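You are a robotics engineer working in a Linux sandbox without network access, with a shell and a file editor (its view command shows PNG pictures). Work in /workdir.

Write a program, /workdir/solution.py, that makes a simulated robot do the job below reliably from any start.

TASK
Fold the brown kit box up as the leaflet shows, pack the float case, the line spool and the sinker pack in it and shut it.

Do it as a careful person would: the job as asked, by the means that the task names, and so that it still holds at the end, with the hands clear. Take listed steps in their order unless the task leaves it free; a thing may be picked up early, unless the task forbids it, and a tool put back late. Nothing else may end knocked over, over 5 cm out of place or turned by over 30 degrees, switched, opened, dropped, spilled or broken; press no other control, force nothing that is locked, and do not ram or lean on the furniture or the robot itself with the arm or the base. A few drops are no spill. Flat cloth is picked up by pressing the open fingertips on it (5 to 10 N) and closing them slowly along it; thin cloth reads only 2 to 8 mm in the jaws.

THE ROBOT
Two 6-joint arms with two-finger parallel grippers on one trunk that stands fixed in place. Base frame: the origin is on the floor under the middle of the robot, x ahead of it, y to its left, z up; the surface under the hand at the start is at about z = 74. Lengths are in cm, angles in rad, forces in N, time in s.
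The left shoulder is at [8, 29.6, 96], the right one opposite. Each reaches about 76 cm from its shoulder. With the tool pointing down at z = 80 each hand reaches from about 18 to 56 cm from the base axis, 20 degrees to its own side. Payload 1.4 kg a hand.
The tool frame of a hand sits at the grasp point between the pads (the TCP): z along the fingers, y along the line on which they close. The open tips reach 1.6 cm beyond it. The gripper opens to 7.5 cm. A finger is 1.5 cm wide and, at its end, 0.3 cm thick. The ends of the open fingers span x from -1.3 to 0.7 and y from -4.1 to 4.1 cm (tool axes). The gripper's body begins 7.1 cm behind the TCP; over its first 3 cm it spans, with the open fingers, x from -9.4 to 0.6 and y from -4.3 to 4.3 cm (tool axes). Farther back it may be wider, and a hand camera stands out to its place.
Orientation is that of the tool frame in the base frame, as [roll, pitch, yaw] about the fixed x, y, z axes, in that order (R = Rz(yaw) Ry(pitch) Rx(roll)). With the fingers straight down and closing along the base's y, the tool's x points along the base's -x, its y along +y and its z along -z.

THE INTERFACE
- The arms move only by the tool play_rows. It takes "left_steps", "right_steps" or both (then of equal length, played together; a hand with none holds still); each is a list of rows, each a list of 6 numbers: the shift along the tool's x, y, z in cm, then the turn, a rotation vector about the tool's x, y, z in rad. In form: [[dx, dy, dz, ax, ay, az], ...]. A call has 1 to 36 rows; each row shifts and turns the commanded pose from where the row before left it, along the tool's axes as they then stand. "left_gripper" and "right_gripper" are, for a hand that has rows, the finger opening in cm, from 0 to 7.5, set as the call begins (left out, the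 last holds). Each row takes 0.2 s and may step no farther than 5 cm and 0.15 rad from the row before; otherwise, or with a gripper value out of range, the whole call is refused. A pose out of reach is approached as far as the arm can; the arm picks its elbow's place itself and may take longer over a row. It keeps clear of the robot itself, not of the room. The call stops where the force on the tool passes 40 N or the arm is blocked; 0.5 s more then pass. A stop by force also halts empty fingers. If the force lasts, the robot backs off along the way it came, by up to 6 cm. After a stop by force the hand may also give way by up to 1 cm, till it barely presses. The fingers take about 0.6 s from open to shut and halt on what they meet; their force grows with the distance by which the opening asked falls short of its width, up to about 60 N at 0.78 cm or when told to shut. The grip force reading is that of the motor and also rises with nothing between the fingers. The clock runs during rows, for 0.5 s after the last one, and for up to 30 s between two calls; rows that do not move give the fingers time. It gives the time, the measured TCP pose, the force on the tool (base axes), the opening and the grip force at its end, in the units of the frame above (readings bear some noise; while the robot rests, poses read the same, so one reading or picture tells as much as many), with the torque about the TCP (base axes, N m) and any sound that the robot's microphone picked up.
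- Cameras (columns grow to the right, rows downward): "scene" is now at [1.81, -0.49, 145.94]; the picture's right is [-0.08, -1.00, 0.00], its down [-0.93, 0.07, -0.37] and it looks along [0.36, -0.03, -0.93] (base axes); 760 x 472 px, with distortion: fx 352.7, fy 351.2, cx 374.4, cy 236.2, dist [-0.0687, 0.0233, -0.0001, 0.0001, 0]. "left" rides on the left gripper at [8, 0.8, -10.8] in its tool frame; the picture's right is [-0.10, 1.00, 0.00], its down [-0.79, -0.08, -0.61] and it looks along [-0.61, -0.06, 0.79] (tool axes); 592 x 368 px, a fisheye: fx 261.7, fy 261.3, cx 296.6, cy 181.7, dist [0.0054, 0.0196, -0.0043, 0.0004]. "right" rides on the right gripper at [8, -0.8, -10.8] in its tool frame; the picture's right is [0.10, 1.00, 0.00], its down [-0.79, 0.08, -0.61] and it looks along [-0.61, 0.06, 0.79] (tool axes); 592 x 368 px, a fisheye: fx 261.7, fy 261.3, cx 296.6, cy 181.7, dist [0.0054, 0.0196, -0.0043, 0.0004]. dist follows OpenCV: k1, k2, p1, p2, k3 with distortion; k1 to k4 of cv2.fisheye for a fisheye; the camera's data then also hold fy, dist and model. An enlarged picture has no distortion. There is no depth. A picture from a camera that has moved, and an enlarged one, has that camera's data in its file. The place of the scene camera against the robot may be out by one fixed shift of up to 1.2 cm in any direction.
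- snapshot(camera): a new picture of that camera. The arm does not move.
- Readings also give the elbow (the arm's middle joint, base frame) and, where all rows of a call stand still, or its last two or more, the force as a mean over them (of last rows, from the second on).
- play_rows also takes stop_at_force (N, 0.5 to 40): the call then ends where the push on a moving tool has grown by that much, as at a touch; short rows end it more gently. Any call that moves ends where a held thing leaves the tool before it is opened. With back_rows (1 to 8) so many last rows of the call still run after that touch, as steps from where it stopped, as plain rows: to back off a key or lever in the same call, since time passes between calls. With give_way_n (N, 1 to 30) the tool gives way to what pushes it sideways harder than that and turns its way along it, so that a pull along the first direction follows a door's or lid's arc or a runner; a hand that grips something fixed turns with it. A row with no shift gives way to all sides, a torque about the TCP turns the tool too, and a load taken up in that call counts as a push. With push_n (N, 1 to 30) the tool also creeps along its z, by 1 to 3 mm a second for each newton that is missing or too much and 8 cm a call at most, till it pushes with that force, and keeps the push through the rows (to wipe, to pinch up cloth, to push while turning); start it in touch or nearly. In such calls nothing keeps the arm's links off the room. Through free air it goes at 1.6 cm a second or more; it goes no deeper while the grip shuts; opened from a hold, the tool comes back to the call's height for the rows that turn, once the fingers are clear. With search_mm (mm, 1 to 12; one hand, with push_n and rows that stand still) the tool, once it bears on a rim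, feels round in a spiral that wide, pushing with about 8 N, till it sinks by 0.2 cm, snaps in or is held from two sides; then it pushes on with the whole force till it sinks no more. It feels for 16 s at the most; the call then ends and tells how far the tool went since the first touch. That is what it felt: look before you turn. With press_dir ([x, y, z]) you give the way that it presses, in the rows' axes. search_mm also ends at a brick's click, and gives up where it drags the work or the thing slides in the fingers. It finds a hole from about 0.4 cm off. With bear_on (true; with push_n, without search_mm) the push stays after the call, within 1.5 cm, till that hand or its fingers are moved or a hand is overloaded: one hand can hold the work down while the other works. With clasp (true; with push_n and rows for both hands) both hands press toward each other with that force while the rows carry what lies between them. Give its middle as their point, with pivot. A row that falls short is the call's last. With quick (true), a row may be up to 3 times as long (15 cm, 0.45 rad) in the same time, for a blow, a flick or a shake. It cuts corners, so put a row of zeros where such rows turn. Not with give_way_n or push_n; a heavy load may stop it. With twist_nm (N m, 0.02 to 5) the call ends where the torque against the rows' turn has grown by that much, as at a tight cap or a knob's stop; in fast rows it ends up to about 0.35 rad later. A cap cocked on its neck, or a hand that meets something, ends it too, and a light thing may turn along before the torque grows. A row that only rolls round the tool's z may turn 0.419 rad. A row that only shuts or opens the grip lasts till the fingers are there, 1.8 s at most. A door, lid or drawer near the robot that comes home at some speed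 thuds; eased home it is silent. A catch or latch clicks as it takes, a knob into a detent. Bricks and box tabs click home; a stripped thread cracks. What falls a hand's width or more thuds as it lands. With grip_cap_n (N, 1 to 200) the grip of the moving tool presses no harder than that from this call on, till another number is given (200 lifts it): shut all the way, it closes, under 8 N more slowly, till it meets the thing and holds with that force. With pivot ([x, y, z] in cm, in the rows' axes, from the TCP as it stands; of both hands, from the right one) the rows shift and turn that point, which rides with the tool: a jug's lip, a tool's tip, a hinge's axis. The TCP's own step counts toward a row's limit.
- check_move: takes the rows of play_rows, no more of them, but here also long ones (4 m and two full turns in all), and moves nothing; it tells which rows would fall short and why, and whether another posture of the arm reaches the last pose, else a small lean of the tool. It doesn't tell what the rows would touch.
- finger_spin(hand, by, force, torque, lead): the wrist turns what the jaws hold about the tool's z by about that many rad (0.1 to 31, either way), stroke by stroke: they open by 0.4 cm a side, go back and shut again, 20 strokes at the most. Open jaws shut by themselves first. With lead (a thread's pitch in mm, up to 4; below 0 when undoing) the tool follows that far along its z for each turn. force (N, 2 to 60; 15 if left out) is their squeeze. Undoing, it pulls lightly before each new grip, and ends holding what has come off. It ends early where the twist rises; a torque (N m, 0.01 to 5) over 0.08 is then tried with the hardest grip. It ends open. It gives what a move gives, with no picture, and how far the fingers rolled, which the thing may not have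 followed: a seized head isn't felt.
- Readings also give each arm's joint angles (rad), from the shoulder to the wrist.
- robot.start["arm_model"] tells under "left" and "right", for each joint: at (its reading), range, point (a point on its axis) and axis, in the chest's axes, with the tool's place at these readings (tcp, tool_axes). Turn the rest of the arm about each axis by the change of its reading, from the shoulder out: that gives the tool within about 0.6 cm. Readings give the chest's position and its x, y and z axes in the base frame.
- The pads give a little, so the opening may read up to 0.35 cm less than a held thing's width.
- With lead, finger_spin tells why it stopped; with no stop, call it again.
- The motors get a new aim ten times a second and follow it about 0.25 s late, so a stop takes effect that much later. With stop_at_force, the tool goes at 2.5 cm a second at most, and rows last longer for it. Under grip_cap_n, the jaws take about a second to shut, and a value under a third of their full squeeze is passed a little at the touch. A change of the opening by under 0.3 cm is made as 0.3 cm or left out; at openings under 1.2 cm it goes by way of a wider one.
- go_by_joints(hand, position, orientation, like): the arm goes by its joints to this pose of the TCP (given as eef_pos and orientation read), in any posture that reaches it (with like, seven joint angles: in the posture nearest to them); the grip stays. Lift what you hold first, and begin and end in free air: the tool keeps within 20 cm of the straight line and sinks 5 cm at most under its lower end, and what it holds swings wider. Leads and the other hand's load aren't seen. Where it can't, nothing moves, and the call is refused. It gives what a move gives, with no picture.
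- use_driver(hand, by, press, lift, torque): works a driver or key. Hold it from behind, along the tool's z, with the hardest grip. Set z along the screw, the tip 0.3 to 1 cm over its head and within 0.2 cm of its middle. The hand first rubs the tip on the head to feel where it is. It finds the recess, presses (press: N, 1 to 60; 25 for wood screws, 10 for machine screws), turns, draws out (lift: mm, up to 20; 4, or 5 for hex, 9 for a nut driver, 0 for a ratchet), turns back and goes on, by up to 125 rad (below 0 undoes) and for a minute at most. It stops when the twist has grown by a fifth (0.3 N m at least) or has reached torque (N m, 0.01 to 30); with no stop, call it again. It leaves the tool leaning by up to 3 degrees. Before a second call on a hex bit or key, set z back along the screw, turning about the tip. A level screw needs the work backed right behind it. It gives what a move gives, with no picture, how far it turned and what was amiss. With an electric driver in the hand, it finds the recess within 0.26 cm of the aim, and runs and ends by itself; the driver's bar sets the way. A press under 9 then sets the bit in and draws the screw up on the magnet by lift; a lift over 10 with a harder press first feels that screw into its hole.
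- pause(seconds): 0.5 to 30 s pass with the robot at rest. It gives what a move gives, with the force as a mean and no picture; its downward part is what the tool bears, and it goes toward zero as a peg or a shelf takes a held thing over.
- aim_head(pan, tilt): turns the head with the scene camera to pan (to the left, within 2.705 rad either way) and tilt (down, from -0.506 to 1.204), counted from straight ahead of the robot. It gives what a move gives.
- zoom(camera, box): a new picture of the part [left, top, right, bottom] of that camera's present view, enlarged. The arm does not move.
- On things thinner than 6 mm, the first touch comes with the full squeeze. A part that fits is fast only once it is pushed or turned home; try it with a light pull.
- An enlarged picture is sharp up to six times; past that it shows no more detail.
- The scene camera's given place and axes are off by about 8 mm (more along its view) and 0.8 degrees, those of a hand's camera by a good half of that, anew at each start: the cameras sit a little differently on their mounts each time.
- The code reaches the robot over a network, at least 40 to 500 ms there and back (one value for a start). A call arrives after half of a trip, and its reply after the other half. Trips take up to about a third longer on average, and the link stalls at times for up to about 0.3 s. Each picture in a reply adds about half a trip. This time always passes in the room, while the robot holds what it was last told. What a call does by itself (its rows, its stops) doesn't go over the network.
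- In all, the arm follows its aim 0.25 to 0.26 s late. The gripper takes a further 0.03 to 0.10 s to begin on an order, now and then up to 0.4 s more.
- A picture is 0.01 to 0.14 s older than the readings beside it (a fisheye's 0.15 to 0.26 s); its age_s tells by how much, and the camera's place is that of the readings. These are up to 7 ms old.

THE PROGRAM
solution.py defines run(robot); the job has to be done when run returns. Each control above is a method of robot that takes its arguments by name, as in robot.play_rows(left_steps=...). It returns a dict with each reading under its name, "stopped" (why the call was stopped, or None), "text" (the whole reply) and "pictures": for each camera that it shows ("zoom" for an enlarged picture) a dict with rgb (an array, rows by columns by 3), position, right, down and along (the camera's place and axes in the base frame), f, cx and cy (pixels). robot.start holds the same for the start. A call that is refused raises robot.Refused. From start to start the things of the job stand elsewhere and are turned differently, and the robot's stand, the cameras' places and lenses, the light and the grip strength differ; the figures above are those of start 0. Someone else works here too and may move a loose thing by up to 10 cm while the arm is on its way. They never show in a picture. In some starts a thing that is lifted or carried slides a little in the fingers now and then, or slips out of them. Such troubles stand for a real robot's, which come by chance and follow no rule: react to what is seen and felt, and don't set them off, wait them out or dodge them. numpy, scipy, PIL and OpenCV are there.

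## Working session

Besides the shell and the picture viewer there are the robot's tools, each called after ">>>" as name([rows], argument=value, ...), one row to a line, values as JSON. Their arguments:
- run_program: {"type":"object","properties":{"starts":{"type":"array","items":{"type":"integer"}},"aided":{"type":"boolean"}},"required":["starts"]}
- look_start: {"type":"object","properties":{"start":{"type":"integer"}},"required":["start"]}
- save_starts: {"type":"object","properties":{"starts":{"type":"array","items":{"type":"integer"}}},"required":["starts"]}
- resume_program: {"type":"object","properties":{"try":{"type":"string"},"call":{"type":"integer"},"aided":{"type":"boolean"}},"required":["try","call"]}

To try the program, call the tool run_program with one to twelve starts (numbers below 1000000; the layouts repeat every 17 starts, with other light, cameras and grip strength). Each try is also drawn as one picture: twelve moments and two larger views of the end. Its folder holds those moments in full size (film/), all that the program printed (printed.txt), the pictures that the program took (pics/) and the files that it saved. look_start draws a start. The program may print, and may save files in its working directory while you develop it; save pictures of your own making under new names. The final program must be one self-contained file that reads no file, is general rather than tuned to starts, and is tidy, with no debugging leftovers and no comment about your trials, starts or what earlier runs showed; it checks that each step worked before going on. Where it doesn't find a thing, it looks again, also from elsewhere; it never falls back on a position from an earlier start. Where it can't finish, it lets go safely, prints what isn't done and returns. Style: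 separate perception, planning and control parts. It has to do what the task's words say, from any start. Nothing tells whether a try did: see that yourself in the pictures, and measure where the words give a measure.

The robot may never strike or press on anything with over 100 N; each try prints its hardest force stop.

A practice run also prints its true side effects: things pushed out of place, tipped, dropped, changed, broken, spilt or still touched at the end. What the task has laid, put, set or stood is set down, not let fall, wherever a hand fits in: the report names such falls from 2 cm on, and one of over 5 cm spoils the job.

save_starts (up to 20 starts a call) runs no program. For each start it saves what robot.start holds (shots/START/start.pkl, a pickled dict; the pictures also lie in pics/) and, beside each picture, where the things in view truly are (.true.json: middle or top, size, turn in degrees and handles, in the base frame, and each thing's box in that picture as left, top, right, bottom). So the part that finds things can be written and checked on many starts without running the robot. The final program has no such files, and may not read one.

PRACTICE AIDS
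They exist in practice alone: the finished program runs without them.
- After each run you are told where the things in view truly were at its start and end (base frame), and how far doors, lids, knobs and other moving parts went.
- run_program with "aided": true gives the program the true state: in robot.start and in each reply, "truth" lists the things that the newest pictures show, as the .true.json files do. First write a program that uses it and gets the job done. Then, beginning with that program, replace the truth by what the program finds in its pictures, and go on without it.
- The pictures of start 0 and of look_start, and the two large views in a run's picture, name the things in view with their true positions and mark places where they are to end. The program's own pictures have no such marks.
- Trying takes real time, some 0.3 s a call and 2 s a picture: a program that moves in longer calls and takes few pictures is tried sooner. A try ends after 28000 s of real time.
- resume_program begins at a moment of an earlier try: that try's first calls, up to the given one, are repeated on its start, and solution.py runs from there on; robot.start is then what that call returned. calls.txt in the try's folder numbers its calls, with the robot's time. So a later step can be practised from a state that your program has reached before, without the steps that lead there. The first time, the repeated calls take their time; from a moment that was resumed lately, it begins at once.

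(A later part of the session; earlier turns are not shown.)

```bash
cd /workdir && cat src/[a-z]_*.py > solution.py && cat src/j_steps.py
```

```text
# ======================================================================================
# Control: the steps of the job
# ======================================================================================

class Job(Seeing):

    def locked(self):
        """Whether both tabs of the inner wall have been heard to click."""
        return self.arms.clicks >= 2

    def recover(self, trouble):
        """Let go, find the things again, and put them elsewhere if the hands did not get at them."""
        self.let_go()
        if self.box is not NO_BOX:
            self.look_anew()
            self.watch_items()
        if isinstance(trouble, NoWay):
            with contextlib.suppress(NoWay):
                if self.locked():
                    self.leave_box()
                else:
                    self.clear_space()
                    self.set_down()

    # ---- handles

    def raise_lid(self):
        """Hold the base down and lift the lid by the flap's cut edge, till it stays clear of the table."""
        for _ in range(8):
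            push = plan_push(self.room, self.box)
            if not push:
                break
            self.push_blank(*push)
        press, lift = plan_lid_lift(self.room, self.box)
        arms, hand = self.arms, lift.fork.hand
        self.hold_down(press)
        self.approach(hand, lambda box: lift.pose(box, 0, 1, 4), lift.OPENING)
        box = self.box

        def lifting(angle, along, across, beyond=0.0):
            force = lift.bent(box, angle).place("lid")[1] @ vec(0, -along, across)
            return arms.pushing(hand, lift.pose(box, angle, beyond), force, lift.on_tool)

        def on_edge():
            return np.linalg.norm(box.local(arms.tip(hand, lift.on_tool))[1:] - (13.26, 0)) > 17.75

        for down in (7, 9, 11, 13):
            arms.follow(hand, [lift.pose(box, 0, 1, height) for height in TOUCH_DOWN]
                        + [lifting(0, 0, -force, 1) for force in np.linspace(0, down, 4)])
            arms.go(hand, lifting(0, down / 3, -down, -0.4), rows=5)
            arms.go(hand, lifting(0, 9, 1 - down), rows=5)
            if on_edge():
                arms.go(hand, lifting(0, 8, 0), rows=2)
                arms.follow(hand, [lifting(angle, 7, angle / 7) for angle in (0.5, 1, 2, 3, 5, 7, 9)])
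                if on_edge():
                    break
            arms.go(hand, shifted(arms.pose(hand), 4 * UP))
        else:
            raise Trouble("the fingertip does not catch the flap's edge")
        arms.follow(hand, [lifting(angle, 7, 1.5) for angle in np.linspace(11, lift.TOP, 17)])
        arms.follow(hand, [lifting(angle, 3.5, 0) for angle in np.linspace(lift.TOP, lift.LET_GO + 2, 8)]
                    + [lift.pose(box, lift.LET_GO, 1.5), lift.pose(box, lift.LET_GO, 1.5, 4)])
        self.box = box.folded({"lid": 13})
        self.let_up()
        self.look(hand)
        if self.box.angles["back"] + self.box.angles["lid"] < LEAST_LIFT:
            raise Trouble("the lid has not come up")

    def hold_flap(self):
        """The flap is the box's handle till the ears are in."""
        hand = lid_hand(self.box)
        if hand not in self.grips:
            if self.box.angles["back"] + self.box.angles["lid"] < LEAST_LIFT:
                self.raise_lid()
            self.take(*plan_handle(self.room, self.box))
        return self.grips[hand]

    def hold_front(self):
        """The double front wall is the box's handle from then on."""
        hand = other(lid_hand(self.box))
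        if hand not in self.grips:
            self.take(plan_front_handle(self.room, self.box), 0)
        return self.grips[hand]

    # ---- folding

    def fold_side_wall(self, side):
        handle, panel = self.hold_flap(), SIDE[side]
        place, grip, steep, up, down = plan_side_wall(self.room, self.box.folded(CARRIED), handle, side)
        self.bring(place)
        self.bring(place.rolled(side, up))
        self.take(grip, steep)
        self.crease(place.rolled(side, (up + down) / 2).folded({panel: 85}), place.rolled(side, down).folded({panel: overfold(panel)}))
        self.release(grip.hand)
        self.bring(place.folded({panel: SIDE_REST}))
        self.check_fold(panel, 70)

    def roll_in(self, grip, steep):
        """Fold an ear or a wing by rolling the hand that pinches it."""
        self.take(grip, steep)
        box, over = self.box, overfold(grip.panel)
        self.crease(rolled_in(box, grip.panel, 0.6 * over - 2), rolled_in(box, grip.panel, over))

    def release_ear(self, hand):
        wall = PANELS[self.grips[hand].panel][0]
        self.release(hand)
        self.box = self.box.folded({wall: SIDE_REST})

    def fold_front_ear(self, ear):
        place, grip, steep = plan_rolling_in(self.room, self.box.folded(LOWERED), self.hold_flap(), ear)
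        self.bring(place)
        self.roll_in(grip, steep)
        self.release(grip.hand)

    def set_down(self):
        handle = self.hold_flap()
        place = plan_rest_place(self.room, self.box.folded(LOWERED), handle)
        self.bring(place)
        self.carry(place.folded({"lid": 8, "flap": 32}))
        self.release(handle.hand)
        self.box = self.box.folded({"lid": 12, "flap": 20})
        self.look(handle.hand)

    def fold_back_ear(self, ear):
        """The hand keeps hold of the ear."""
        hand = lid_hand(self.box)
        if hand in self.grips:
            self.release_ear(hand)
        press, ways = plan_back_ears(self.room, self.box, self.press)
        if not self.press:
            self.hold_down(press)
        self.roll_in(*ways[ear])

    def raise_front(self):
        """One hand tips the box by a back ear, so that the other gets hold of the front's free edge and folds it up."""
        hand = lid_hand(self.box)
        if hand not in self.grips:
            self.take(*plan_ear_handle(self.room, self.box))
        if self.press:
            self.let_up()
        clamp, grip, _ = plan_front(self.room, self.box)
        flat = self.box
        self.travel(grip.hand, backed(grip.steep(flat.pitched(PITCH), 20), 6), grip.opening(20))
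        self.carry(flat.pitched(PITCH))
        self.take(grip, 20)
        self.carry(flat.folded(FRONT_HELD))
        self.release_ear(hand)
        self.clamp(clamp)
        self.crease(self.box.folded(FRONT_LET_GO), self.box.folded(FRONT_UP))
        self.release(grip.hand)
        self.box = self.box.folded({"front": 51, "top": 2, "inner": 2})
        self.check_fold("front", 35)

    def lock_front(self):
        """Roll the wall top and the inner wall over the ears till the tabs click, and keep hold of the double wall."""
        if self.locked():
            return
        clamp, _, way = plan_front(self.room, self.box, self.press)
        arms, hand, fork = self.arms, way.fork.hand, way.fork
        if not self.press:
            self.clamp(clamp)
        if self.box.angles["top"] > way.ROLLED:
            self.catch_inner_wall(way)
        else:
            self.roll_inner_wall(way)
        for _ in range(3):
            self.crease_top(way)
            self.seat_tabs(way)
            if self.locked():
                break
        else:
            raise Trouble("the tabs have not clicked")
        self.box = self.box.folded(FRONT_DONE)
        handle = Grip(hand, "front", 0, -fork.lean, -fork.facing, 3.0)
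        arms.hold_still(hand, 1, grip=2.9, grip_cap_n=200)
        arms.go(hand, handle.pose(self.box), rows=3)
        arms.hold_still(hand, 1, grip=0)
        self.grips[hand] = handle
        self.let_up()

    def bear(self, way, front, tilt, height, opening, inward, down):
        """Stand astride the front wall, and push inward and down with these forces."""
        pose, hand = way.astride(self.box, tilt, height, opening, front), way.fork.hand
        self.arms.go(hand, self.arms.pushing(hand, pose, self.box.way(0, inward, -down)), rows=3, grip=opening, grip_cap_n=200)

    def roll_inner_wall(self, way):
        arms, hand = self.arms, way.fork.hand
        self.approach(hand, lambda box: way.pose(box, 0, 3), way.OPENING)
        box, self.box = self.box, self.box.folded(FRONT_SPRUNG)
        arms.follow(hand, [way.pose(box, 0, off) for off in (3, 2, 1)]
                    + [arms.pushing(hand, way.pose(box, stage), way.force(box, stage), way.on_tool) for stage in np.linspace(0, 3, 25)])

    def catch_inner_wall(self, way):
        hand = way.fork.hand
        self.approach(hand, lambda box: backed(way.catching(box, box.angles["front"] - 12), 3), 7.5)
        self.arms.go(hand, way.catching(self.box, self.box.angles["front"] - 12), rows=3)
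        for front, tilt, opening, inward, down in ((70, 45, 7.5, 3, 0), (90, 45, 7.5, 7, 0), (90, 38, 5.8, 7, 0), (90, 30, way.OPENING, 5, 4)):
            self.bear(way, front, tilt, 3.9, opening, inward, down)

    def crease_top(self, way):
        """Overfold the wall's top.  The ears stand a little high and stop it; rocking under the load settles them."""
        for height, opening in ((4.0, 3.6), (4.35, 2.9), (4.7, way.NARROW)):
            self.bear(way, 90, 30, height, opening, 3, 8)
        for down in (12, 15, 18, 20):
            self.bear(way, 78, 30, 4.5, way.NARROW, -2, down)
            self.bear(way, 90, 30, 4.4, way.NARROW, 4, down)
        for tilt, height in ((20, 3.5), (10, 2.9)):
            self.bear(way, 90, tilt, height, 2.6, 4, 12)
        self.arms.wait(5)

    def seat_tabs(self, way):
        """Squeeze the inner wall up to the front wall, so that its tabs come over their slots, and press it down till they click."""
        arms, hand, box = self.arms, way.fork.hand, self.box

        def press(pose, *forces):
            for force in forces:
                if not self.locked():
                    arms.go(hand, arms.pushing(hand, pose, -force * UP), rows=3)
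            arms.go(hand, arms.pose(hand), rows=2)

        for _ in range(4):
            self.bear(way, 90, 0, 1.6, 3.3, 2, 5)
            arms.go(hand, way.astride(box, 0, 1.6, 1.0), rows=3, grip=2.2)
            arms.hold_still(hand, 1, grip=0)
            if arms.opening(hand) < 1.1 and not self.locked():
                arms.hold_still(hand, 1, grip=0, grip_cap_n=10)
                press(shifted(arms.pose(hand), -0.3 * UP), 10, 15)
                if not self.locked():
                    arms.follow(hand, [way.astride(box, tilt, 3.2, way.GAP) for tilt in (0, way.TILT)], way.GAP, grip_cap_n=200)
                    press(way.astride(box, way.TILT, 2.6, way.GAP), 12, 20, 27)
            if self.locked():
                return

    def fold_by_flap(self, over, let_go, rest, pull=0):
        place, grip, steep = plan_flap_grip(self.room, self.box, self.hold_front(), (over, let_go))
        self.bring(place)
        self.take(grip, steep)
        self.crease(self.box.folded(let_go), self.box.folded(over), pull)
        self.release(grip.hand)
        self.box = self.box.folded(rest)
        self.look(grip.hand, back=12, lid=12)

    def raise_back_wall(self):
        self.fold_by_flap(BACK_UP, BACK_LET_GO, BACK_REST, pull=9)
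        if self.box.angles["back"] < 12:
            raise Trouble("the back wall has not come up")

    def fold_wing(self, wing):
        place, grip, steep = plan_rolling_in(self.room, self.box, self.hold_front(), wing)
        self.bring(place)
        self.roll_in(grip, steep)
        self.release(grip.hand)
        self.check_fold(wing, 80)

    def fold_flap(self):
        lid = {name: self.box.angles[name] for name in ("back", "lid")}
        self.fold_by_flap(FLAP_OVER, {**lid, "flap": 72}, {**lid, "flap": 66})
        self.check_fold("flap", 45)

    def leave_box(self):
        handle = self.hold_front()
        self.bring(plan_last_place(self.room, self.box, handle))
        self.release(handle.hand, 3.0)
        self.look(handle.hand)

    # ---- packing

    def reach_for(self, name, lay):
        """Bring a hand over an item and make sure that it still lies there; returns the Pick and the turn at its goal."""
        room, unseen = self.room, None
        if name not in room.items:
            self.locate(name)
        for _ in range(5):
            item = room.items[name]
            pick, turned = plan_item(room, self.box, item, lay)
            self.park(other(pick.hand))
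            self.travel(pick.hand, pick.pose(item, 7), 7.5)
            if not self.look_at_item(name, pick.hand) and not (unseen and unseen.matches(item)):
                unseen = item
                self.park(pick.hand)
                self.locate(name)
            elif room.items[name].matches(item):
                return pick, turned
        raise Trouble(f"the {name} does not stay in its place")

    def move_item(self, name, lay):
        """Pick an item up and set it down at its goal, which `lay(box, turned)` gives."""
        pick, turned = self.reach_for(name, lay)
        arms, room, hand, item = self.arms, self.room, pick.hand, self.room.items[name]
        arms.follow(hand, [pick.pose(item, height) for height in (7, 5, 3, 1.5, 0.6, 0, 0)])
        arms.hold_still(hand, 1, grip=0, grip_cap_n=25)
        self.check_item(hand, item)
        self.cargo, room.loads[hand] = (pick, item), pick.load(room.items.pop(name))
        arms.follow(hand, [pick.pose(item, height) for height in (0.5, 1.5, 3, 4)])
        self.check_item(hand, item)
        high = 7 if self.inside(lay(self.box, turned)) else 4
        self.approach(hand, lambda box: pick.pose(lay(box, turned), high), None)
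        self.check_item(hand, item)
        self.lay_item(pick, lay(self.box, turned), high)
        if not self.look_at_item(name, hand):
            self.park(hand)
            self.watch_items()

    def clear_space(self):
        """Set aside the items that lie where the box is to be folded."""
        for name, spot in plan_clearing(self.room, self.box).items():
            with contextlib.suppress(NoWay):
                self.move_item(name, lambda box, turned: Item(name, *spot, turned))

    def pack(self, name):
        room = self.room
        self.watch_items()
        if name not in room.items:
            self.locate(name)
        if not self.inside(room.items[name]):
            self.move_item(name, functools.partial(in_box, name, plan_slot(room, self.box, name, self.packed)))
        if not self.inside(room.items[name]):
            raise Trouble(f"the {name} is not in the box")
        item = room.items.pop(name)
        self.packed[name] = (*self.box.local(item.centre)[:2], item.yaw - self.box.yaw)

    # ---- shutting

    def shut(self):
        way = plan_shutting(self.room, self.box)
        self.approach(way.pusher.hand, lambda box: way.raising(way.pusher, box, way.overhang(box)), way.AJAR)
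        self.approach(way.tucker.hand, lambda box: way.backing(way.tucker, box, 2.5), 0)
        self.sweep_lid(way)
        self.tuck_flap(way)
        self.press_lid(way)

    def pushing_lid(self, way, lid, backing=0.0):
        """The pusher's aim with the lid at this angle, while it backs the box with a force."""
        force = 2.6 * self.box.folded({"back": 90, "lid": lid}).place("lid")[1][:, 2] + self.box.way(0, -backing, 0)
        return self.arms.pushing(way.pusher.hand, way.pushing(way.pusher, self.box, lid), force, way.on_pusher)

    def sweep_lid(self, way):
        """Push the back wall up against the other hand, spread the jaws onto the lid, and turn it down till the wings are in."""
        arms, box, pusher, tucker = self.arms, self.box, way.pusher, way.tucker

        def backing(force):
            return arms.pushing(tucker.hand, way.backing(tucker, box), box.way(0, force, 0), way.on_tucker)

        def raising(off, opening, force):
            return arms.pushing(pusher.hand, way.raising(pusher, box, off, opening), box.way(0, -force, 0), pusher.on_tool(opening / 2))

        arms.go(tucker.hand, backing(0), rows=4)
        arms.go(pusher.hand, raising(7, way.AJAR, 0), step=1.5)
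        shares = np.r_[np.linspace(0, 1, 15), 1]
        arms.play({pusher.hand: [raising(7 - 7 * share, way.AJAR, 7 * share) for share in shares],
                   tucker.hand: [backing(7 * share) for share in shares]})
        if box.local(arms.tip(pusher.hand))[1] - box.local(arms.tip(tucker.hand))[1] > 17.8:
            raise Trouble("the back wall does not come up")
        for opening in (4, 5.2, 6.4, 7.5):
            arms.go(pusher.hand, raising(0, opening, 7), grip=opening)
        arms.follow(pusher.hand, [self.pushing_lid(way, lid, 5.5) for lid in np.linspace(way.SPREAD, way.RAISED, 18)])
        arms.play({pusher.hand: [self.pushing_lid(way, way.RAISED, force) for force in (4, 2, 0, 0)],
                   tucker.hand: [backing(force) for force in (5, 3, 1, 0)]})
        self.box = box.folded({"back": 90, "lid": way.RAISED + 2})
        self.look(tucker.hand, back=1)
        if self.box.angles["lid"] < way.RAISED - 10:
            raise Trouble("the wings have not gone in")

    def tuck_flap(self, way):
        """Push the flap in past the front wall, and lower the lid till the flap is caught behind that wall."""
        arms, box, pusher, tucker = self.arms, self.box, way.pusher, way.tucker
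        bent, tucked = box.folded({"flap": way.TUCKED["flap"]}), box.folded(way.TUCKED)

        def tucking(state, force):
            return arms.pushing(tucker.hand, way.tucking(tucker, state), force * state.place("flap")[1][:, 2], way.on_tucker)

        arms.follow(tucker.hand, [way.backing(tucker, box, 2.5), way.tucking(tucker, box, 2), way.tucking(tucker, box, 0.5)])
        shares = np.linspace(0, 1, 9)[1:]
        arms.play({pusher.hand: [self.pushing_lid(way, way.RAISED, 3.5 * share) for share in shares],
                   tucker.hand: [tucking(box.toward(bent, share), 3.5 * share) for share in shares]})
        arms.play({pusher.hand: [self.pushing_lid(way, way.RAISED + (80 - way.RAISED) * share, 3.5) for share in shares],
                   tucker.hand: [tucking(bent.toward(tucked, share), 3.5) for share in shares]})
        arms.go(pusher.hand, self.pushing_lid(way, 85, 3.5), rows=3)
        arms.play({pusher.hand: [self.pushing_lid(way, 85, force) for force in (3, 2, 1, 0)],
                   tucker.hand: [tucking(tucked, force) for force in (2, 1, 0)] + [shifted(way.tucking(tucker, tucked, 2), UP)]})
        self.box = box.folded({"lid": 86, "flap": 90})

    def press_lid(self, way):
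        arms, box, tucker = self.arms, self.box, way.tucker
        arms.follow(tucker.hand, [shifted(arms.aim[tucker.hand], 4 * UP), way.pressing(tucker, box, 4)])
        self.look(tucker.hand, back=1, flap=15)
        if self.box.angles["lid"] < 78:
            raise Trouble("the flap has not gone in")
        arms.go(tucker.hand, way.pressing(tucker, box, 0), rows=5)
        arms.go(tucker.hand, arms.pushing(tucker.hand, way.pressing(tucker, box, 0), -7 * UP), rows=4)
        self.withdraw(way.pusher.hand, box.way(0, 3, 6))
        arms.wait(8)
        arms.follow(tucker.hand, [way.pressing(tucker, box, height) for height in (0, 1, 3, 6)])
        arms.wait(3)
        self.box = box.folded({"lid": 90})
        self.look(tucker.hand, back=3)
        if self.box.angles["back"] + self.box.angles["lid"] < 175:
            raise Trouble("the lid does not stay shut")

    def steps(self):
        """(what, how) pairs, in their order."""
        def each(words, method, *things):
            return [(words.format(thing), functools.partial(method, thing)) for thing in things]

        return [("find the things", self.survey),
                ("make room for folding", self.clear_space),
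                *each("fold side wall {:+}", self.fold_side_wall, 1, -1),
                *each("fold {}", self.fold_front_ear, "front ear+", "front ear-"),
                ("set the box down", self.set_down),
                *each("fold {}", self.fold_back_ear, "back ear+", "back ear-"),
                ("fold the front wall", self.raise_front),
                ("lock the inner wall", self.lock_front),
                ("fold the back wall", self.raise_back_wall),
                *each("fold {}", self.fold_wing, "wing+", "wing-"),
                ("fold the flap", self.fold_flap),
                ("put the box ready for packing", self.leave_box),
                *each("pack the {}", self.pack, *Item.SIZES),
                ("shut the lid", self.shut)]
```

```bash
cd /workdir && cat src/h_job.py src/k_run.py; cat dev/dbg.py
```

```text
# ======================================================================================
# Control: handling the box
# ======================================================================================

TOUCH_DOWN = (4, 2.5, 1.5, 0.8, 0.4)      # the heights by which a fingertip comes down gently


class Handling:
    """The box as it is believed to stand, the hands' holds on it, and the moves that all steps share."""

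    def __init__(self, robot):
        self.arms = Arms(robot)
        self.eyes = Eyes(self.arms)
        self.room = Room(self.arms.kinematics, Table(np.ones(MAP.shape, bool)))
        self.box, self.press, self.cargo, self.grips, self.packed = NO_BOX, None, None, self.arms.laden, {}

    # ---- free moves

    def beside(self, hand):
        """The stance of the other arm."""
        return self.room.stance(other(hand), self.arms.pose(other(hand)), self.arms.opening(other(hand)))

    def travel(self, hand, pose, opening=None):
        arms = self.arms
        path = route(self.room, self.box, hand, arms.aim[hand], pose, arms.opening(hand) if opening is None else opening, self.beside(hand))
        arms.follow(hand, path + [pose], opening, **({} if opening is None else {"grip_cap_n": 200}))
        arms.realign(hand)

    def park(self, hand):
        if np.linalg.norm(self.arms.aim[hand][0] - PARKED[hand][0]) > 3:
            self.travel(hand, PARKED[hand])

    def withdraw(self, hand, by):
        """Shift a hand, as far as it reaches."""
        poses = straight(self.arms.aim[hand], shifted(self.arms.aim[hand], by), 1.5)
        poses = list(itertools.takewhile(lambda pose: self.room.within_reach(hand, pose), poses))
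        if poses:
            self.arms.follow(hand, poses)

    def make_way(self, hand, moments):
        """Move a free hand aside if it is in the way at one of these (box, the other arm's stance) moments."""
        def in_the_way(pose, as_it_is=False):
            stance = self.room.stance(hand, pose, self.arms.opening(hand))
            stance.room *= 2
            least = self.room.strain(NO_BOX, stance) if as_it_is else 0
            return max(self.room.strain(box, stance, beside) for box, beside in moments) > max(0.3, least)

        if in_the_way(self.arms.aim[hand], as_it_is=True):
            aside = vec(0, 1 if hand == "left" else -1, 0)
            poses = (shifted(self.arms.aim[hand], far * unit(way)) for far in (6, 12) for way in (UP, UP + aside, aside))
            self.travel(hand, next(itertools.filterfalse(in_the_way, poses), PARKED[hand]))

    def approach(self, hand, pose_at, opening, **doubts):
        """Go to a pose that depends on the box's place and look from there, till the box is where it was expected."""
        for _ in range(3):
            pose = pose_at(self.box)
            if other(hand) not in self.grips and not self.press:
                self.make_way(other(hand), [(NO_BOX, self.room.stance(hand, pose, opening or 0))])
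            self.travel(hand, pose, opening)
            self.look(hand, **doubts)
            if np.linalg.norm(pose_at(self.box)[0] - pose[0]) < 3:
                return
        raise Trouble("the box does not stay in its place")

    # ---- pinching

    def take(self, grip, steep):
        """Pinch a panel, coming `steep` degrees steeper than it stands; the panel turns up into the jaws."""
        arms, hand = self.arms, grip.hand
        self.approach(hand, lambda box: backed(grip.steep(box, steep), 4), grip.opening(steep))
        arms.follow(hand, [backed(grip.steep(self.box, steep), back) for back in (4, 2.6, 1.3, 0, 0)])
        self.box = self.box.folded({grip.panel: self.box.angles[grip.panel] + steep})
        arms.go(hand, grip.pose(self.box), rows=4, grip=0, grip_cap_n=200)
        arms.hold_still(hand, 1, grip=0)
        self.grips[hand] = grip
        self.check_grips()

    def check_grips(self):
        for hand, grip in list(self.grips.items()):
            if not 0.1 < self.arms.opening(hand) < 1.2:
                del self.grips[hand]
                raise Trouble(f"the {hand} hand does not hold the {grip.panel}")

    def release(self, hand, opening=4.0):
        self.arms.hold_still(hand, 1, grip=opening, grip_cap_n=200)
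        self.grips.pop(hand, None)
        self.withdraw(hand, -4.5 * self.arms.aim[hand][1][:, 2])

    def carry(self, *states, pulls=(0, 0), step=2.5, angle=0.09):
        """Take the box through the given states, with all hands that grip it.

        The hands pull the lid taut between them, with a force that runs through the values of `pulls`."""
        boxes = []
        for goal in states:
            last = (boxes or [self.box])[-1]
            between = [last.toward(goal, share) for share in (0, 0.5, 1)]
            n = max(sum(len(straight(grip.pose(a), grip.pose(b), step, angle)) for a, b in zip(between, between[1:]))
                    for grip in self.grips.values())
            boxes += [last.toward(goal, i / n) for i in range(1, n + 1)]
        paths, shares = {}, np.linspace(0, 1, len(boxes) + 1)[1:]
        for hand, grip in self.grips.items():
            q, Q = grip.pose(self.box)
            p, R = (q, Q) if pulls[0] else self.arms.aim[hand]
            tensions = np.interp(shares, np.linspace(0, 1, len(pulls)), pulls) * (1 if grip.panel == "flap" else -1)
            paths[hand] = []
            for box, share, tension in zip(boxes, shares, tensions):
                t, T = grip.pose(box)
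                pose = t + (p - q) * (1 - share), rot(rotvec(R @ Q.T) * (1 - share)) @ T
                paths[hand].append(self.arms.kinematics[hand].pushing(pose, box.place("lid")[1][:, 1] * tension, box.on_panel("lid", 0, 28.55)))
        try:
            self.arms.play(paths)
        finally:
            self.box = min([self.box] + boxes, key=lambda box: sum(apart(grip.pose(box), self.arms.pose(hand)) for hand, grip in self.grips.items()))
        self.box = boxes[-1]
        self.check_grips()

    def bring(self, place):
        """Carry the box to a place with the one hand that grips it, the other hand making way."""
        (holder, grip), = self.grips.items()
        states = [self.box.toward(place, share) for share in (0.25, 0.5, 0.75, 1)]
        self.make_way(other(holder), [(state, self.room.holding(grip, state)) for state in states])
        self.carry(place)

    def crease(self, rest, over, pull=0):
        """Fold by way of `rest` to `over`, let the crease set, and come back."""
        self.carry(rest, over, pulls=(0, pull, pull, pull))
        self.arms.wait(7)
        self.carry(rest, pulls=(pull, 0))

    # ---- pinning

    def hold_down(self, press):
        """Pin the box to the table."""
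        arms, hand, high = self.arms, press.hand, 3 if self.box.angles["side+"] < 20 else 7
        self.approach(hand, lambda box: press.pose(box, high), 0)
        arms.follow(hand, [press.pose(self.box, height) for height in (high, 3, 1.8, 0.9, 0.5)])
        self.press = press
        arms.go(hand, arms.pushing(hand, press.pose(self.box), -PINNING * UP, press.on_tool), rows=4)

    def clamp(self, grip):
        """Pin the box to the table by a side wall, which is held upright."""
        self.take(grip, 0)
        self.press, self.box = self.grips.pop(grip.hand), self.box.folded({grip.panel: UPRIGHT})
        self.arms.go(grip.hand, self.arms.pushing(grip.hand, grip.pose(self.box), -PINNING * UP), rows=4)

    def let_up(self):
        press, self.press = self.press, None
        self.arms.follow(press.hand, [shifted(self.arms.pose(press.hand), 0.5 * UP)])
        if isinstance(press, Grip):
            self.release(press.hand)
        else:
            self.withdraw(press.hand, (4.5 if self.box.angles["side+"] < 20 else 7.5) * UP)

    def push_blank(self, push, place):
        """Push the flat blank to a place, with fingertips that slide on the table."""
        arms, hand, before = self.arms, push.fork.hand, self.box
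        self.approach(hand, lambda box: push.pose(box, 1.5, 4), 0)
        box = self.box

        def sliding(pose, along):
            return arms.pushing(hand, pose, along - 4 * UP, push.on_tool)

        if np.linalg.norm(box.origin - before.origin) < 1.5:
            poses = [push.pose(box, off) for off in (1.5, 0.75)] + [push.pose(box.toward(place, share)) for share in np.linspace(0, 1, 16)]
            arms.follow(hand, [push.pose(box, 1.5, height) for height in (*TOUCH_DOWN, 0)] + [sliding(poses[0], 0)] * 2
                        + [sliding(pose, 2 * unit(poses[-1][0] - poses[0][0])) for pose in poses[1:]] + [sliding(poses[-1], 0)])
            self.box = place
            arms.follow(hand, [push.pose(place, off, height) for off, height in ((0.3, 0), (1, 0.6), (1, 2.5), (1, 4))])
            self.look(hand)

    # ---- carrying items

    def check_item(self, hand, item):
        if abs(self.arms.opening(hand) - item.size[1]) > 0.8:
            self.cargo, self.room.loads[hand] = None, NO_LOAD
            raise Trouble(f"the {hand} hand does not hold the {item.name}")

    def lay_item(self, pick, goal, high):
        arms, hand = self.arms, pick.hand
        arms.follow(hand, [pick.pose(goal, height) for height in (*np.arange(high, 2, -1.5), 1.3, 0.5, 0, -0.3, -0.3)])
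        self.check_item(hand, goal)
        if arms.pose(hand)[0][2] > pick.pose(goal)[0][2] + 2.3:
            arms.go(hand, pick.pose(goal, high))
            raise Trouble(f"the {goal.name} does not go down")
        arms.hold_still(hand, 2, grip=goal.size[1] + 0.8)
        self.cargo, self.room.loads[hand], self.room.items[goal.name] = None, NO_LOAD, goal
        arms.follow(hand, [pick.pose(goal, height) for height in (0.5, 1.5, 3, 5, 7.5)])

    # ---- letting go

    def put_back(self):
        if self.cargo:
            pick, item = self.cargo
            self.check_item(pick.hand, item)
            self.travel(pick.hand, pick.pose(item, 4))
            self.lay_item(pick, item, 4)

    def let_go(self):
        """Set down what is held, and take both hands away."""
        for move in (self.put_back, self.lower, self.open_hands, *(functools.partial(self.park, hand) for hand in HANDS)):
            with contextlib.suppress(Trouble, self.arms.robot.Refused):
                move()

    def lower(self):
        for hand, grip in list(self.grips.items()):
            if not 0.1 < self.arms.opening(hand) < 1.2 or len(self.grips) > 1 and hand == list(self.grips)[-1]:
                self.release(hand)
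                self.box = self.box.folded({grip.panel: 0.55 * self.box.angles[grip.panel]})
        if self.grips and self.box.R[2, 2] < cosd(4):
            self.bring(self.box.levelled())

    def open_hands(self):
        """A hand that pins the box down leaves last."""
        for hand in HANDS:
            if np.linalg.norm(self.arms.aim[hand][0] - PARKED[hand][0]) > 3 and not (self.press and self.press.hand == hand):
                opening = self.arms.opening(hand)
                self.release(hand, max(4.5, opening) if opening > 0.1 else 0)
        if self.press:
            self.let_up()
        self.box = self.box.levelled()


def attempt(job, step, tries=4):
    """Do a step; after a failure let go of the box, find the things again and try it a little differently."""
    last = None
    for failures in range(tries):
        job.room.whim = 0.5 * failures
        try:
            if last:
                job.recover(last)
            return step()
        except (Trouble, job.arms.robot.Refused, ValueError) as trouble:
            print(f"trouble: {trouble}")
            last = trouble
    raise Trouble("it failed too often")


def run(robot):
    job = Job(robot)
    steps = job.steps()
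    try:
        while steps:
            attempt(job, steps[0][1])
            del steps[0]
    except Trouble:
        print("not done:", "; ".join(what for what, _ in steps))
    finally:
        job.let_go()

# ---- development only
import builtins, pickle, zlib, sys, time
np.set_printoptions(precision=2, suppress=True, linewidth=200)
_log=open('log.txt','w')
def print(*a,**k):
    builtins.print(*a,file=_log,**k); _log.flush()
def fmt(v,n=1): return '['+' '.join(f'{x:.{n}f}' for x in v)+']'
TRUE={'right side':'side+','left side':'side-','right front ear':'front ear+','left front ear':'front ear-','right back ear':'back ear+','left back ear':'back ear-',
 'front wall':'front','wall top':'top','inner wall':'inner','back wall':'back','lid':'lid','lid flap':'flap','right lid wing':'wing+','left lid wing':'wing-'}
ABBR={'side+':'s+','side-':'s-','front ear+':'fe+','front ear-':'fe-','back ear+':'be+','back ear-':'be-','front':'F','top':'T','inner':'I','back':'B','lid':'L','flap':'fl','wing+':'w+','wing-':'w-'}
class Truth:
    def __init__(s): s.box=Box.on_table(0,0,0); s.tilt=0; s.items={}; s.shown={}
    def take(s,r):
        for t in r.get('truth',[]):
            n=t['name'].replace('brown kit box ','')
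            if n in TRUE: s.box.angles[TRUE[n]]=t['now']
            elif n=='brown kit box': s.box=Box.on_table(*t['centre'][:2],t['yaw'],s.box.angles); s.tilt=t['tilt']; s.z=t['centre'][2]
            else: s.items[n]=t
        P=[];Q=[]; flat=Box((0,0,0),np.eye(3),s.box.angles)
        for t in r.get('truth',[]):
            n=t['name'].replace('brown kit box ','')
            if n in TRUE and PANELS[TRUE[n]][0] in ('base','side+','side-'):
                P.append(flat.on_panel(TRUE[n],*PANELS[TRUE[n]][1])); Q.append(t['pivot'])
            elif n=='brown kit box': P.append(vec(0,0,.15)); Q.append(t['centre'])
        if len(P)>3:
            P=np.array(P);Q=np.array(Q,float); R=Rotation.align_vectors(Q-Q.mean(0),P-P.mean(0))[0].as_matrix()
            o=Q.mean(0)-R@P.mean(0)
            s.box=Box(o,R,s.box.angles) if s.tilt>0.7 or o[2]>74.15 else Box.on_table(*o[:2],Box(o,R).yaw,s.box.angles)
        else: s.box=Box(s.box.origin,s.box.R,s.box.angles)
        seen={TRUE.get(t['name'].replace('brown kit box ','')):t for t in r.get('truth',[])}
        piv={k:seen[k]['pivot'] for k in ('lid','flap','wing+','wing-') if k in seen}
        hid=[k for k in ('back','lid') if k not in seen]
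        if piv and hid:
            def f(x):
                b=s.box.folded(dict(zip(hid,x)))
                return np.r_[np.concatenate([(s.box.R.T@(b.on_panel(k,*PANELS[k][1])-p))[1:] for k,p in piv.items() if k in('lid','flap')]+[[]]),(x-x0)/300]
            x0=np.array([s.box.angles[k] for k in hid]); s.box=s.box.folded(dict(zip(hid,least_squares(f,x0).x)))
    def text(s,full=False):
        o=' '.join(f'{ABBR[k]}={v:.0f}' for k,v in s.box.angles.items() if (full and abs(v)>0.5) or abs(v-s.shown.get(k,0))>0.9)
        s.shown.update({k:v for k,v in s.box.angles.items() if abs(v-s.shown.get(k,0))>0.9})
        b=f' B{fmt(s.box.origin[:2])}{s.box.yaw%360:.0f}'+(f'/{s.tilt:.0f}' if s.tilt else '')
        if b!=s.shown.get('b') or full: o+=b
        s.shown['b']=b; return o
truth=Truth()
class Spy:
    """wraps the robot: logs each call"""
    def __init__(s,robot):
        s.r=robot; s.start=dict(robot.start); s.Refused=robot.Refused; s.n=0; s.clock=0; truth.take(s.start); s.aided='truth' in s.start
        if STATE: s.start.update(STATE_START); s.n=STATE[0]
    def __getattr__(s,name):
        def call(**k):
            r=getattr(s.r,name)(**k); s.n+=1; truth.take(r); s.clock=r.get('clock',s.clock)
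            for p in r.get('pictures',{}).values(): p['n']=s.n; p['name']='zoom' if name=='zoom' else k.get('camera')
            if name=='play_rows':
                o=f"  #{s.n} {r['clock']:.0f}s"
                for h in HANDS:
                    if h+'_steps' in k:
                        A=JOB.arms; A.reply=r; p,R=A.pose(h); b=truth.box if s.aided else JOB.box
                        o+=f" {h[0]}{len(k[h+'_steps'])}{fmt(b.local(p+1.6*R[:,2]))} F{fmt(-b.R.T@r[h+'_ft_force'],0)} w{r[h+'_gripper_width']:.1f}/{r[h+'_finger_force']:.0f}"
                ex=[l[:90] for l in r['text'].split('\n') if 'out of reach' not in l and not l.startswith(('stopped','left_','right_','chest','head','clock','left joints','right joints','stops so','truth'))]
                print(o,truth.text() if s.aided else '',*ex)
            bad=[l for l in r['text'].split('\n') if 'out of reach' in l or l.startswith('stopped')]
            if bad: print('!!',s.n,*[l[:110] for l in bad],*[fmt(r[h+'_ft_force'],0) for h in HANDS])
            return r
        return call
def bs(b): return f'({b.origin[0]:.1f},{b.origin[1]:.1f},{b.yaw%360:.0f})'
def angles(b): return ' '.join(f'{ABBR[k]}={v:.0f}' for k,v in b.angles.items() if abs(v)>2)
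def plain(o):
    if isinstance(o,Box): return ('Box',o.origin,o.R,dict(o.angles))
    if isinstance(o,(Grip,Item,Press,Pick)): return (type(o).__name__,dict(o.__dict__))
    if isinstance(o,View): return ('View',{k:v for k,v in o.lens.items() if k!='rgb'},o.eye,o.axes,o.cast)
    if isinstance(o,dict): return {k:plain(v) for k,v in o.items()}
    if isinstance(o,(list,tuple)): return type(o)(plain(v) for v in o)
    return o
def unplain(o):
    if isinstance(o,dict): return {k:unplain(v) for k,v in o.items()}
    if isinstance(o,tuple) and o and isinstance(o[0],str):
        if o[0]=='Box': return Box(*o[1:])
        g=object.__new__(globals()[o[0]]); g.__dict__.update(o[1]); return g
    return o
SAVED={}; LOOKS=[]
def save_state(J,step):
    A=J.arms
    SAVED[A.robot.n]=zlib.compress(pickle.dumps(plain(dict(aim=A.aim,sent=A.sent,heading=A.heading,box=None if J.box is NO_BOX else J.box,grips=J.grips,angles=truth.box.angles,
        cal={h:A.calibration[h].errors for h in HANDS},items=J.room.items,top=np.packbits(J.room.table.inside>0),press=J.press,packed=J.packed,loads=J.room.loads,
        casts=J.eyes.casts,scene=J.eyes.scene_error,step=step,clicks=A.clicks,reply={k:v for k,v in A.reply.items() if k not in ('pictures','truth','arm_model')},
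        start={k:v for k,v in A.robot.start.items() if k not in ('pictures','truth')}))))
    pickle.dump(SAVED,open('states.pkl','wb'))
def restore(J,S):
    A=J.arms; A.reply=S['reply']
    A.recalibrate({h:Calibration(A.models[h],S['cal'][h]) for h in HANDS})
    A.aim,A.sent,A.heading,J.box=S['aim'],S['sent'],S['heading'],S['box'] or NO_BOX; J.grips.update(S['grips'])
    J.room.table=Table(np.unpackbits(S['top'])[:MAP.shape[0]*MAP.shape[1]].reshape(MAP.shape)>0); J.room.items=S['items']; J.room.loads=S['loads']
    J.press,J.packed,J.eyes.casts,J.eyes.scene_error=S['press'],S['packed'],S['casts'],S['scene']
    truth.box.angles.update(S['angles']); A.clicks=S.get('clicks',2*(S['step']>10)); J.packed={k:(*v,0)[:3] for k,v in J.packed.items()}
S0=unplain(pickle.loads(zlib.decompress(STATE[1]))) if STATE else None
STATE_START=S0 and S0['start']
def box_error(b,t):
    d=t.local(b.origin); w=np.degrees(rotvec(t.R.T@b.R))
    return f'{fmt(d)}{fmt(w,0)} '+' '.join(f'{ABBR[k]}{b.angles[k]-t.angles[k]:+.0f}' for k in CREASES if abs(b.angles[k]-t.angles[k])>3.5)
_follow=follow_box
def follow_box(views,top,box,doubt,holds,tolerance):
    R=JOB.arms.robot; t=Box(truth.box.origin,truth.box.R,truth.box.angles)
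    LOOKS.append(plain(dict(n=R.n,views=views,box=box,doubt=doubt,holds=holds,truth=t if R.aided else None,top=np.packbits(top))))
    pickle.dump(LOOKS,open('looks.pkl','wb'))
    b=_follow(views,top,box,doubt,holds,tolerance); m=Evidence(views[0][0],top).misfit(b)
    print(f' look #{R.n} mis{m:.0f}',*(['err',box_error(b,t),'| prior',box_error(box,t)[:30]] if R.aided else [bs(b),'moved',box_error(b,box)]))
    return b
_note=Seeing.note_item
def note_item(J,view,score,item,*a):
    ok=_note(J,view,score,item,*a); t=truth.items.get(item.name); it=J.room.items.get(item.name)
    print(f'  item #{J.arms.robot.n} {item.name[:6]} {score:.2f} {ok}',*([fmt(it.centre[:2]),f'{it.yaw:.0f}'] if ok else []),*(['true',fmt(t['centre']),t['yaw']] if t else [])); return ok
Seeing.note_item=note_item
_calibrate=calibrate
def calibrate(kin,sightings,box):
    r=_calibrate(kin,sightings,box); pickle.dump(plain((sightings,box,truth.box)),open('cal.pkl','wb'))
    print(' cal misfits',fmt(r[2]),'err',box_error(r[1],truth.box),*[fmt(np.degrees(r[0][h].zeros)) for h in HANDS]); return r
_attempt=attempt
def attempt(J,step,**k):
    i=J.todo.index(step); save_state(J,i); t0=time.process_time()
    print(f'== {i} {J.names[i]} #{J.arms.robot.n} {J.arms.robot.clock:.0f}s',bs(J.box),*([truth.text(True)] if J.arms.robot.aided else [angles(J.box)]))
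    if i>=STOP_AT: raise SystemError('stop')
    return _attempt(J,step,**k)
_Job=Job; STOP_AT=99
class Job(_Job):
    def __init__(J,robot):
        global JOB
        super().__init__(robot); JOB=J
        if S0: restore(J,S0); J.eyes.view('scene')
    def steps(J):
        s=super().steps(); J.names,J.todo=[a for a,_ in s],[b for _,b in s]
        return s[S0['step']:] if S0 else s
    def let_go(J):
        if not (sys.exc_info()[0] is SystemError): super().let_go()
_run=run
def run(robot):
    try: _run(Spy(robot))
    except Exception:
        import traceback; print(*[l.strip()[:110] for l in traceback.format_exc().split('\n')[-40:] if l.startswith('  File') or not l.startswith(' ')][-7:],sep='\n')
    print('END',JOB.arms.robot.n,f'{JOB.arms.robot.clock:.0f}s cpu {time.process_time():.0f}',truth.text(True))
```

```bash
cd /workdir && sed -n 215,262p runs/086_start220/calls.txt | cut -c1-170; grep -n "class RollOver" -A95 src/e_plan.py
```

```text
215 464.3 s play_rows
216 465.5 s play_rows
217 467.0 s play_rows
218 467.2 s zoom
219 467.6 s snapshot
220 470.4 s play_rows
221 470.6 s zoom
222 471.0 s snapshot
223 477.6 s play_rows
224 478.9 s play_rows
225 480.2 s play_rows
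226 481.5 s play_rows
227 482.9 s play_rows
228 484.2 s play_rows
229 485.5 s play_rows
230 486.9 s play_rows
231 488.3 s play_rows
232 489.6 s play_rows
233 490.9 s play_rows
234 492.3 s play_rows
235 493.6 s play_rows
236 494.9 s play_rows
237 500.6 s pause
238 502.0 s play_rows
239 503.3 s play_rows
240 504.6 s play_rows
241 505.5 s play_rows
242 506.9 s play_rows
243 508.2 s play_rows
244 509.3 s play_rows
245 511.9 s play_rows
246 513.2 s play_rows
247 514.5 s play_rows
248 515.8 s play_rows
249 516.9 s play_rows
250 518.9 s play_rows
251 520.2 s play_rows
252 521.3 s play_rows
253 522.2 s play_rows
254 523.6 s play_rows
255 524.9 s play_rows
256 526.0 s play_rows
257 528.3 s play_rows
258 529.6 s play_rows
259 531.0 s play_rows
260 532.3 s play_rows
261 533.6 s play_rows
262 535.7 s play_rows
357:class RollOver:
358-    """Rolls the inner wall over with one finger, while the other finger comes to back the front wall.
359-
360-    The jaws then narrow, so that the finger bears near the wall's top and the top's crease gives before that of the inner wall."""
361-
362-    OPENING, NARROW = 4.2, 2.2
363-    TILT, GAP = 50, 2.75       # the hand's tilt and opening when a pad presses on the wall's top
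364-    ROLLED = 22                # the top's angle from which the wall has been rolled over before
365-    STAGES = {"front": (90, 90, 90), "top": (5, 30, 58), "inner": (5, 15, 30)}
366-
367-    def __init__(self, fork, side):
368-        self.fork, self.u, self.on_tool = fork, 2.0 * side, fork.on_tool(self.OPENING / 2 + 0.2)
369-
370-    @classmethod
371-    def bent(cls, box, stage):
372-        """From the box as it stands (0), by the upright front wall (1), to the level inner wall (3)."""
373-        return box.folded({name: np.interp(stage, range(4), (box.angles[name], *angles)) for name, angles in cls.STAGES.items()})
374-
375-    def pose(self, box, stage, off=0.0):
376-        point = self.bent(box, stage).on_panel("inner", self.u, -17.0, -off)
377-        return self.fork.pose(box, point, np.interp(stage, (1, 3), (45, 30)), self.OPENING / 2 + 0.2)
378-
379-    def force(self, box, stage):
380-        normal = self.bent(box, stage).place("inner")[1][:, 2]
381-        return np.interp(stage, range(4), (0.5, 4, 8, 8)) * normal + box.way(0, np.interp(stage, (2, 3), (0, 3)), 0)
382-
383-    def astride(self, box, tilt, height, opening, front=90):
384-        """The outer fingertip stands on the front wall."""
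385-        return self.fork.pose(box, box.folded({"front": front}).on_panel("front", self.u, -8.0 - height, 0), tilt, -opening / 2)
386-
387-    def catching(self, box, front):
388-        """The open jaws reach round an inner wall that has been rolled over before and has sprung back."""
389-        return self.astride(box, 45, 3.9, 7.5, front)
390-
391-    def moments(self, room, box, beside=None):
392-        hand, walls = self.fork.hand, ("inner", "top", "front")
393-        yield box.folded(FRONT_DONE), room.stance(hand, self.astride(box, 0, 2.3, 3.5), 3.5, *walls), beside
394-        yield box.folded(FRONT_DONE), room.stance(hand, self.astride(box, self.TILT, 2.6, self.GAP), self.GAP, *walls), beside
395-        for stage, off in ((0, 3), (1, 0), (3, 0))[2 * (box.angles["top"] > self.ROLLED):]:
396-            yield self.bent(box, stage), room.stance(hand, self.pose(box, stage, off), self.OPENING, *walls), beside
397-
398-
399-class Shutting:
400-    """One hand's open jaws sweep the lid over and end astride its hinge, where they back the box.
401-    The other hand's shut fingertips first back the front wall, and then tuck the flap in."""
402-
403-    TILT, SPREAD, RAISED = 65, 29, 64      # the hand's greatest tilt; the lid's angles with the jaws spread, and for tucking
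404-    AJAR = 2.8                             # the opening with which the fingertips stand on either side of the lid's crease
405-    TUCKED = {"back": 90, "lid": 76, "flap": 108}
406-
407-    def __init__(self, pusher, tucker):
408-        self.pusher, self.tucker = pusher, tucker
409-        self.on_pusher, self.on_tucker = pusher.on_tool(-3.9), tucker.on_tool(0.3)
410-
411-    @classmethod
412-    def raising(cls, fork, box, off=0.0, opening=AJAR):
413-        """The lower fingertip stands `off` behind the upright back wall."""
414-        return fork.pose(box, box.point(0, 8.3 + off, 3.3), -cls.TILT, opening / 2)
415-
416-    @staticmethod
417-    def pushing(fork, box, lid):
418-        """The lower fingertip stands on the upright back wall, and the upper one on the lid."""
419-        tilt = max(35, np.degrees(np.arccos(0.876 * sind(lid))))
420-        point = box.folded({"back": 90, "lid": lid}).on_panel("lid", 0, 13.26 + 7.65 * cosd(tilt) / sind(lid), 0)
421-        return fork.pose(box, point, -tilt, -3.9)
422-
423-    @staticmethod
424-    def overhang(box):
425-        """How far behind the back wall's place the jaws are clear of the leaning lid."""
426-        lid_end = box.local(box.on_panel("lid", 0, 28.55))[1]
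427-        return max(7.0, lid_end - 8.3 - np.interp(box.angles["back"] + box.angles["lid"], (35, 60), (2.5, 5)))
428-
429-    @staticmethod
430-    def backing(fork, box, off=0.0):
431-        return fork.pose(box, box.point(0, -8.35 - off, 3.7), 45, 0.3)
432-
433-    @staticmethod
434-    def tucking(fork, box, off=0.0):
435-        return fork.pose(box, box.on_panel("flap", 0, 31.4, -off), 45, 0.3)
436-
437-    @staticmethod
438-    def pressing(fork, box, height):
439-        return fork.pose(box, box.point(0, -5.8, 5.4 + height), 30, 0)
440-
441-    @classmethod
442-    def pusher_moments(cls, room, box, fork):
443-        for lid in (cls.SPREAD, cls.RAISED, 88):
444-            yield (box.folded({"back": 90, "lid": lid}),
445-                   room.stance(fork.hand, cls.pushing(fork, box, lid), 7.5, "lid", "back", "back ear+", "back ear-"))
446-        yield box, room.stance(fork.hand, cls.raising(fork, box, cls.overhang(box)), cls.AJAR, "lid")
447-
448-    @classmethod
449-    def tucker_moments(cls, room, box, fork):
450-        raised, tucked = box.folded({"back": 90, "lid": cls.RAISED}), box.folded(cls.TUCKED)
451-        for state, pose in ((raised, cls.backing(fork, box, 2)), (raised, cls.tucking(fork, raised, 2)), (tucked, cls.tucking(fork, tucked))):
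452-            yield state, room.stance(fork.hand, pose, 0, "flap", "front", "top", "inner", "front ear+", "front ear-", "lid")
```

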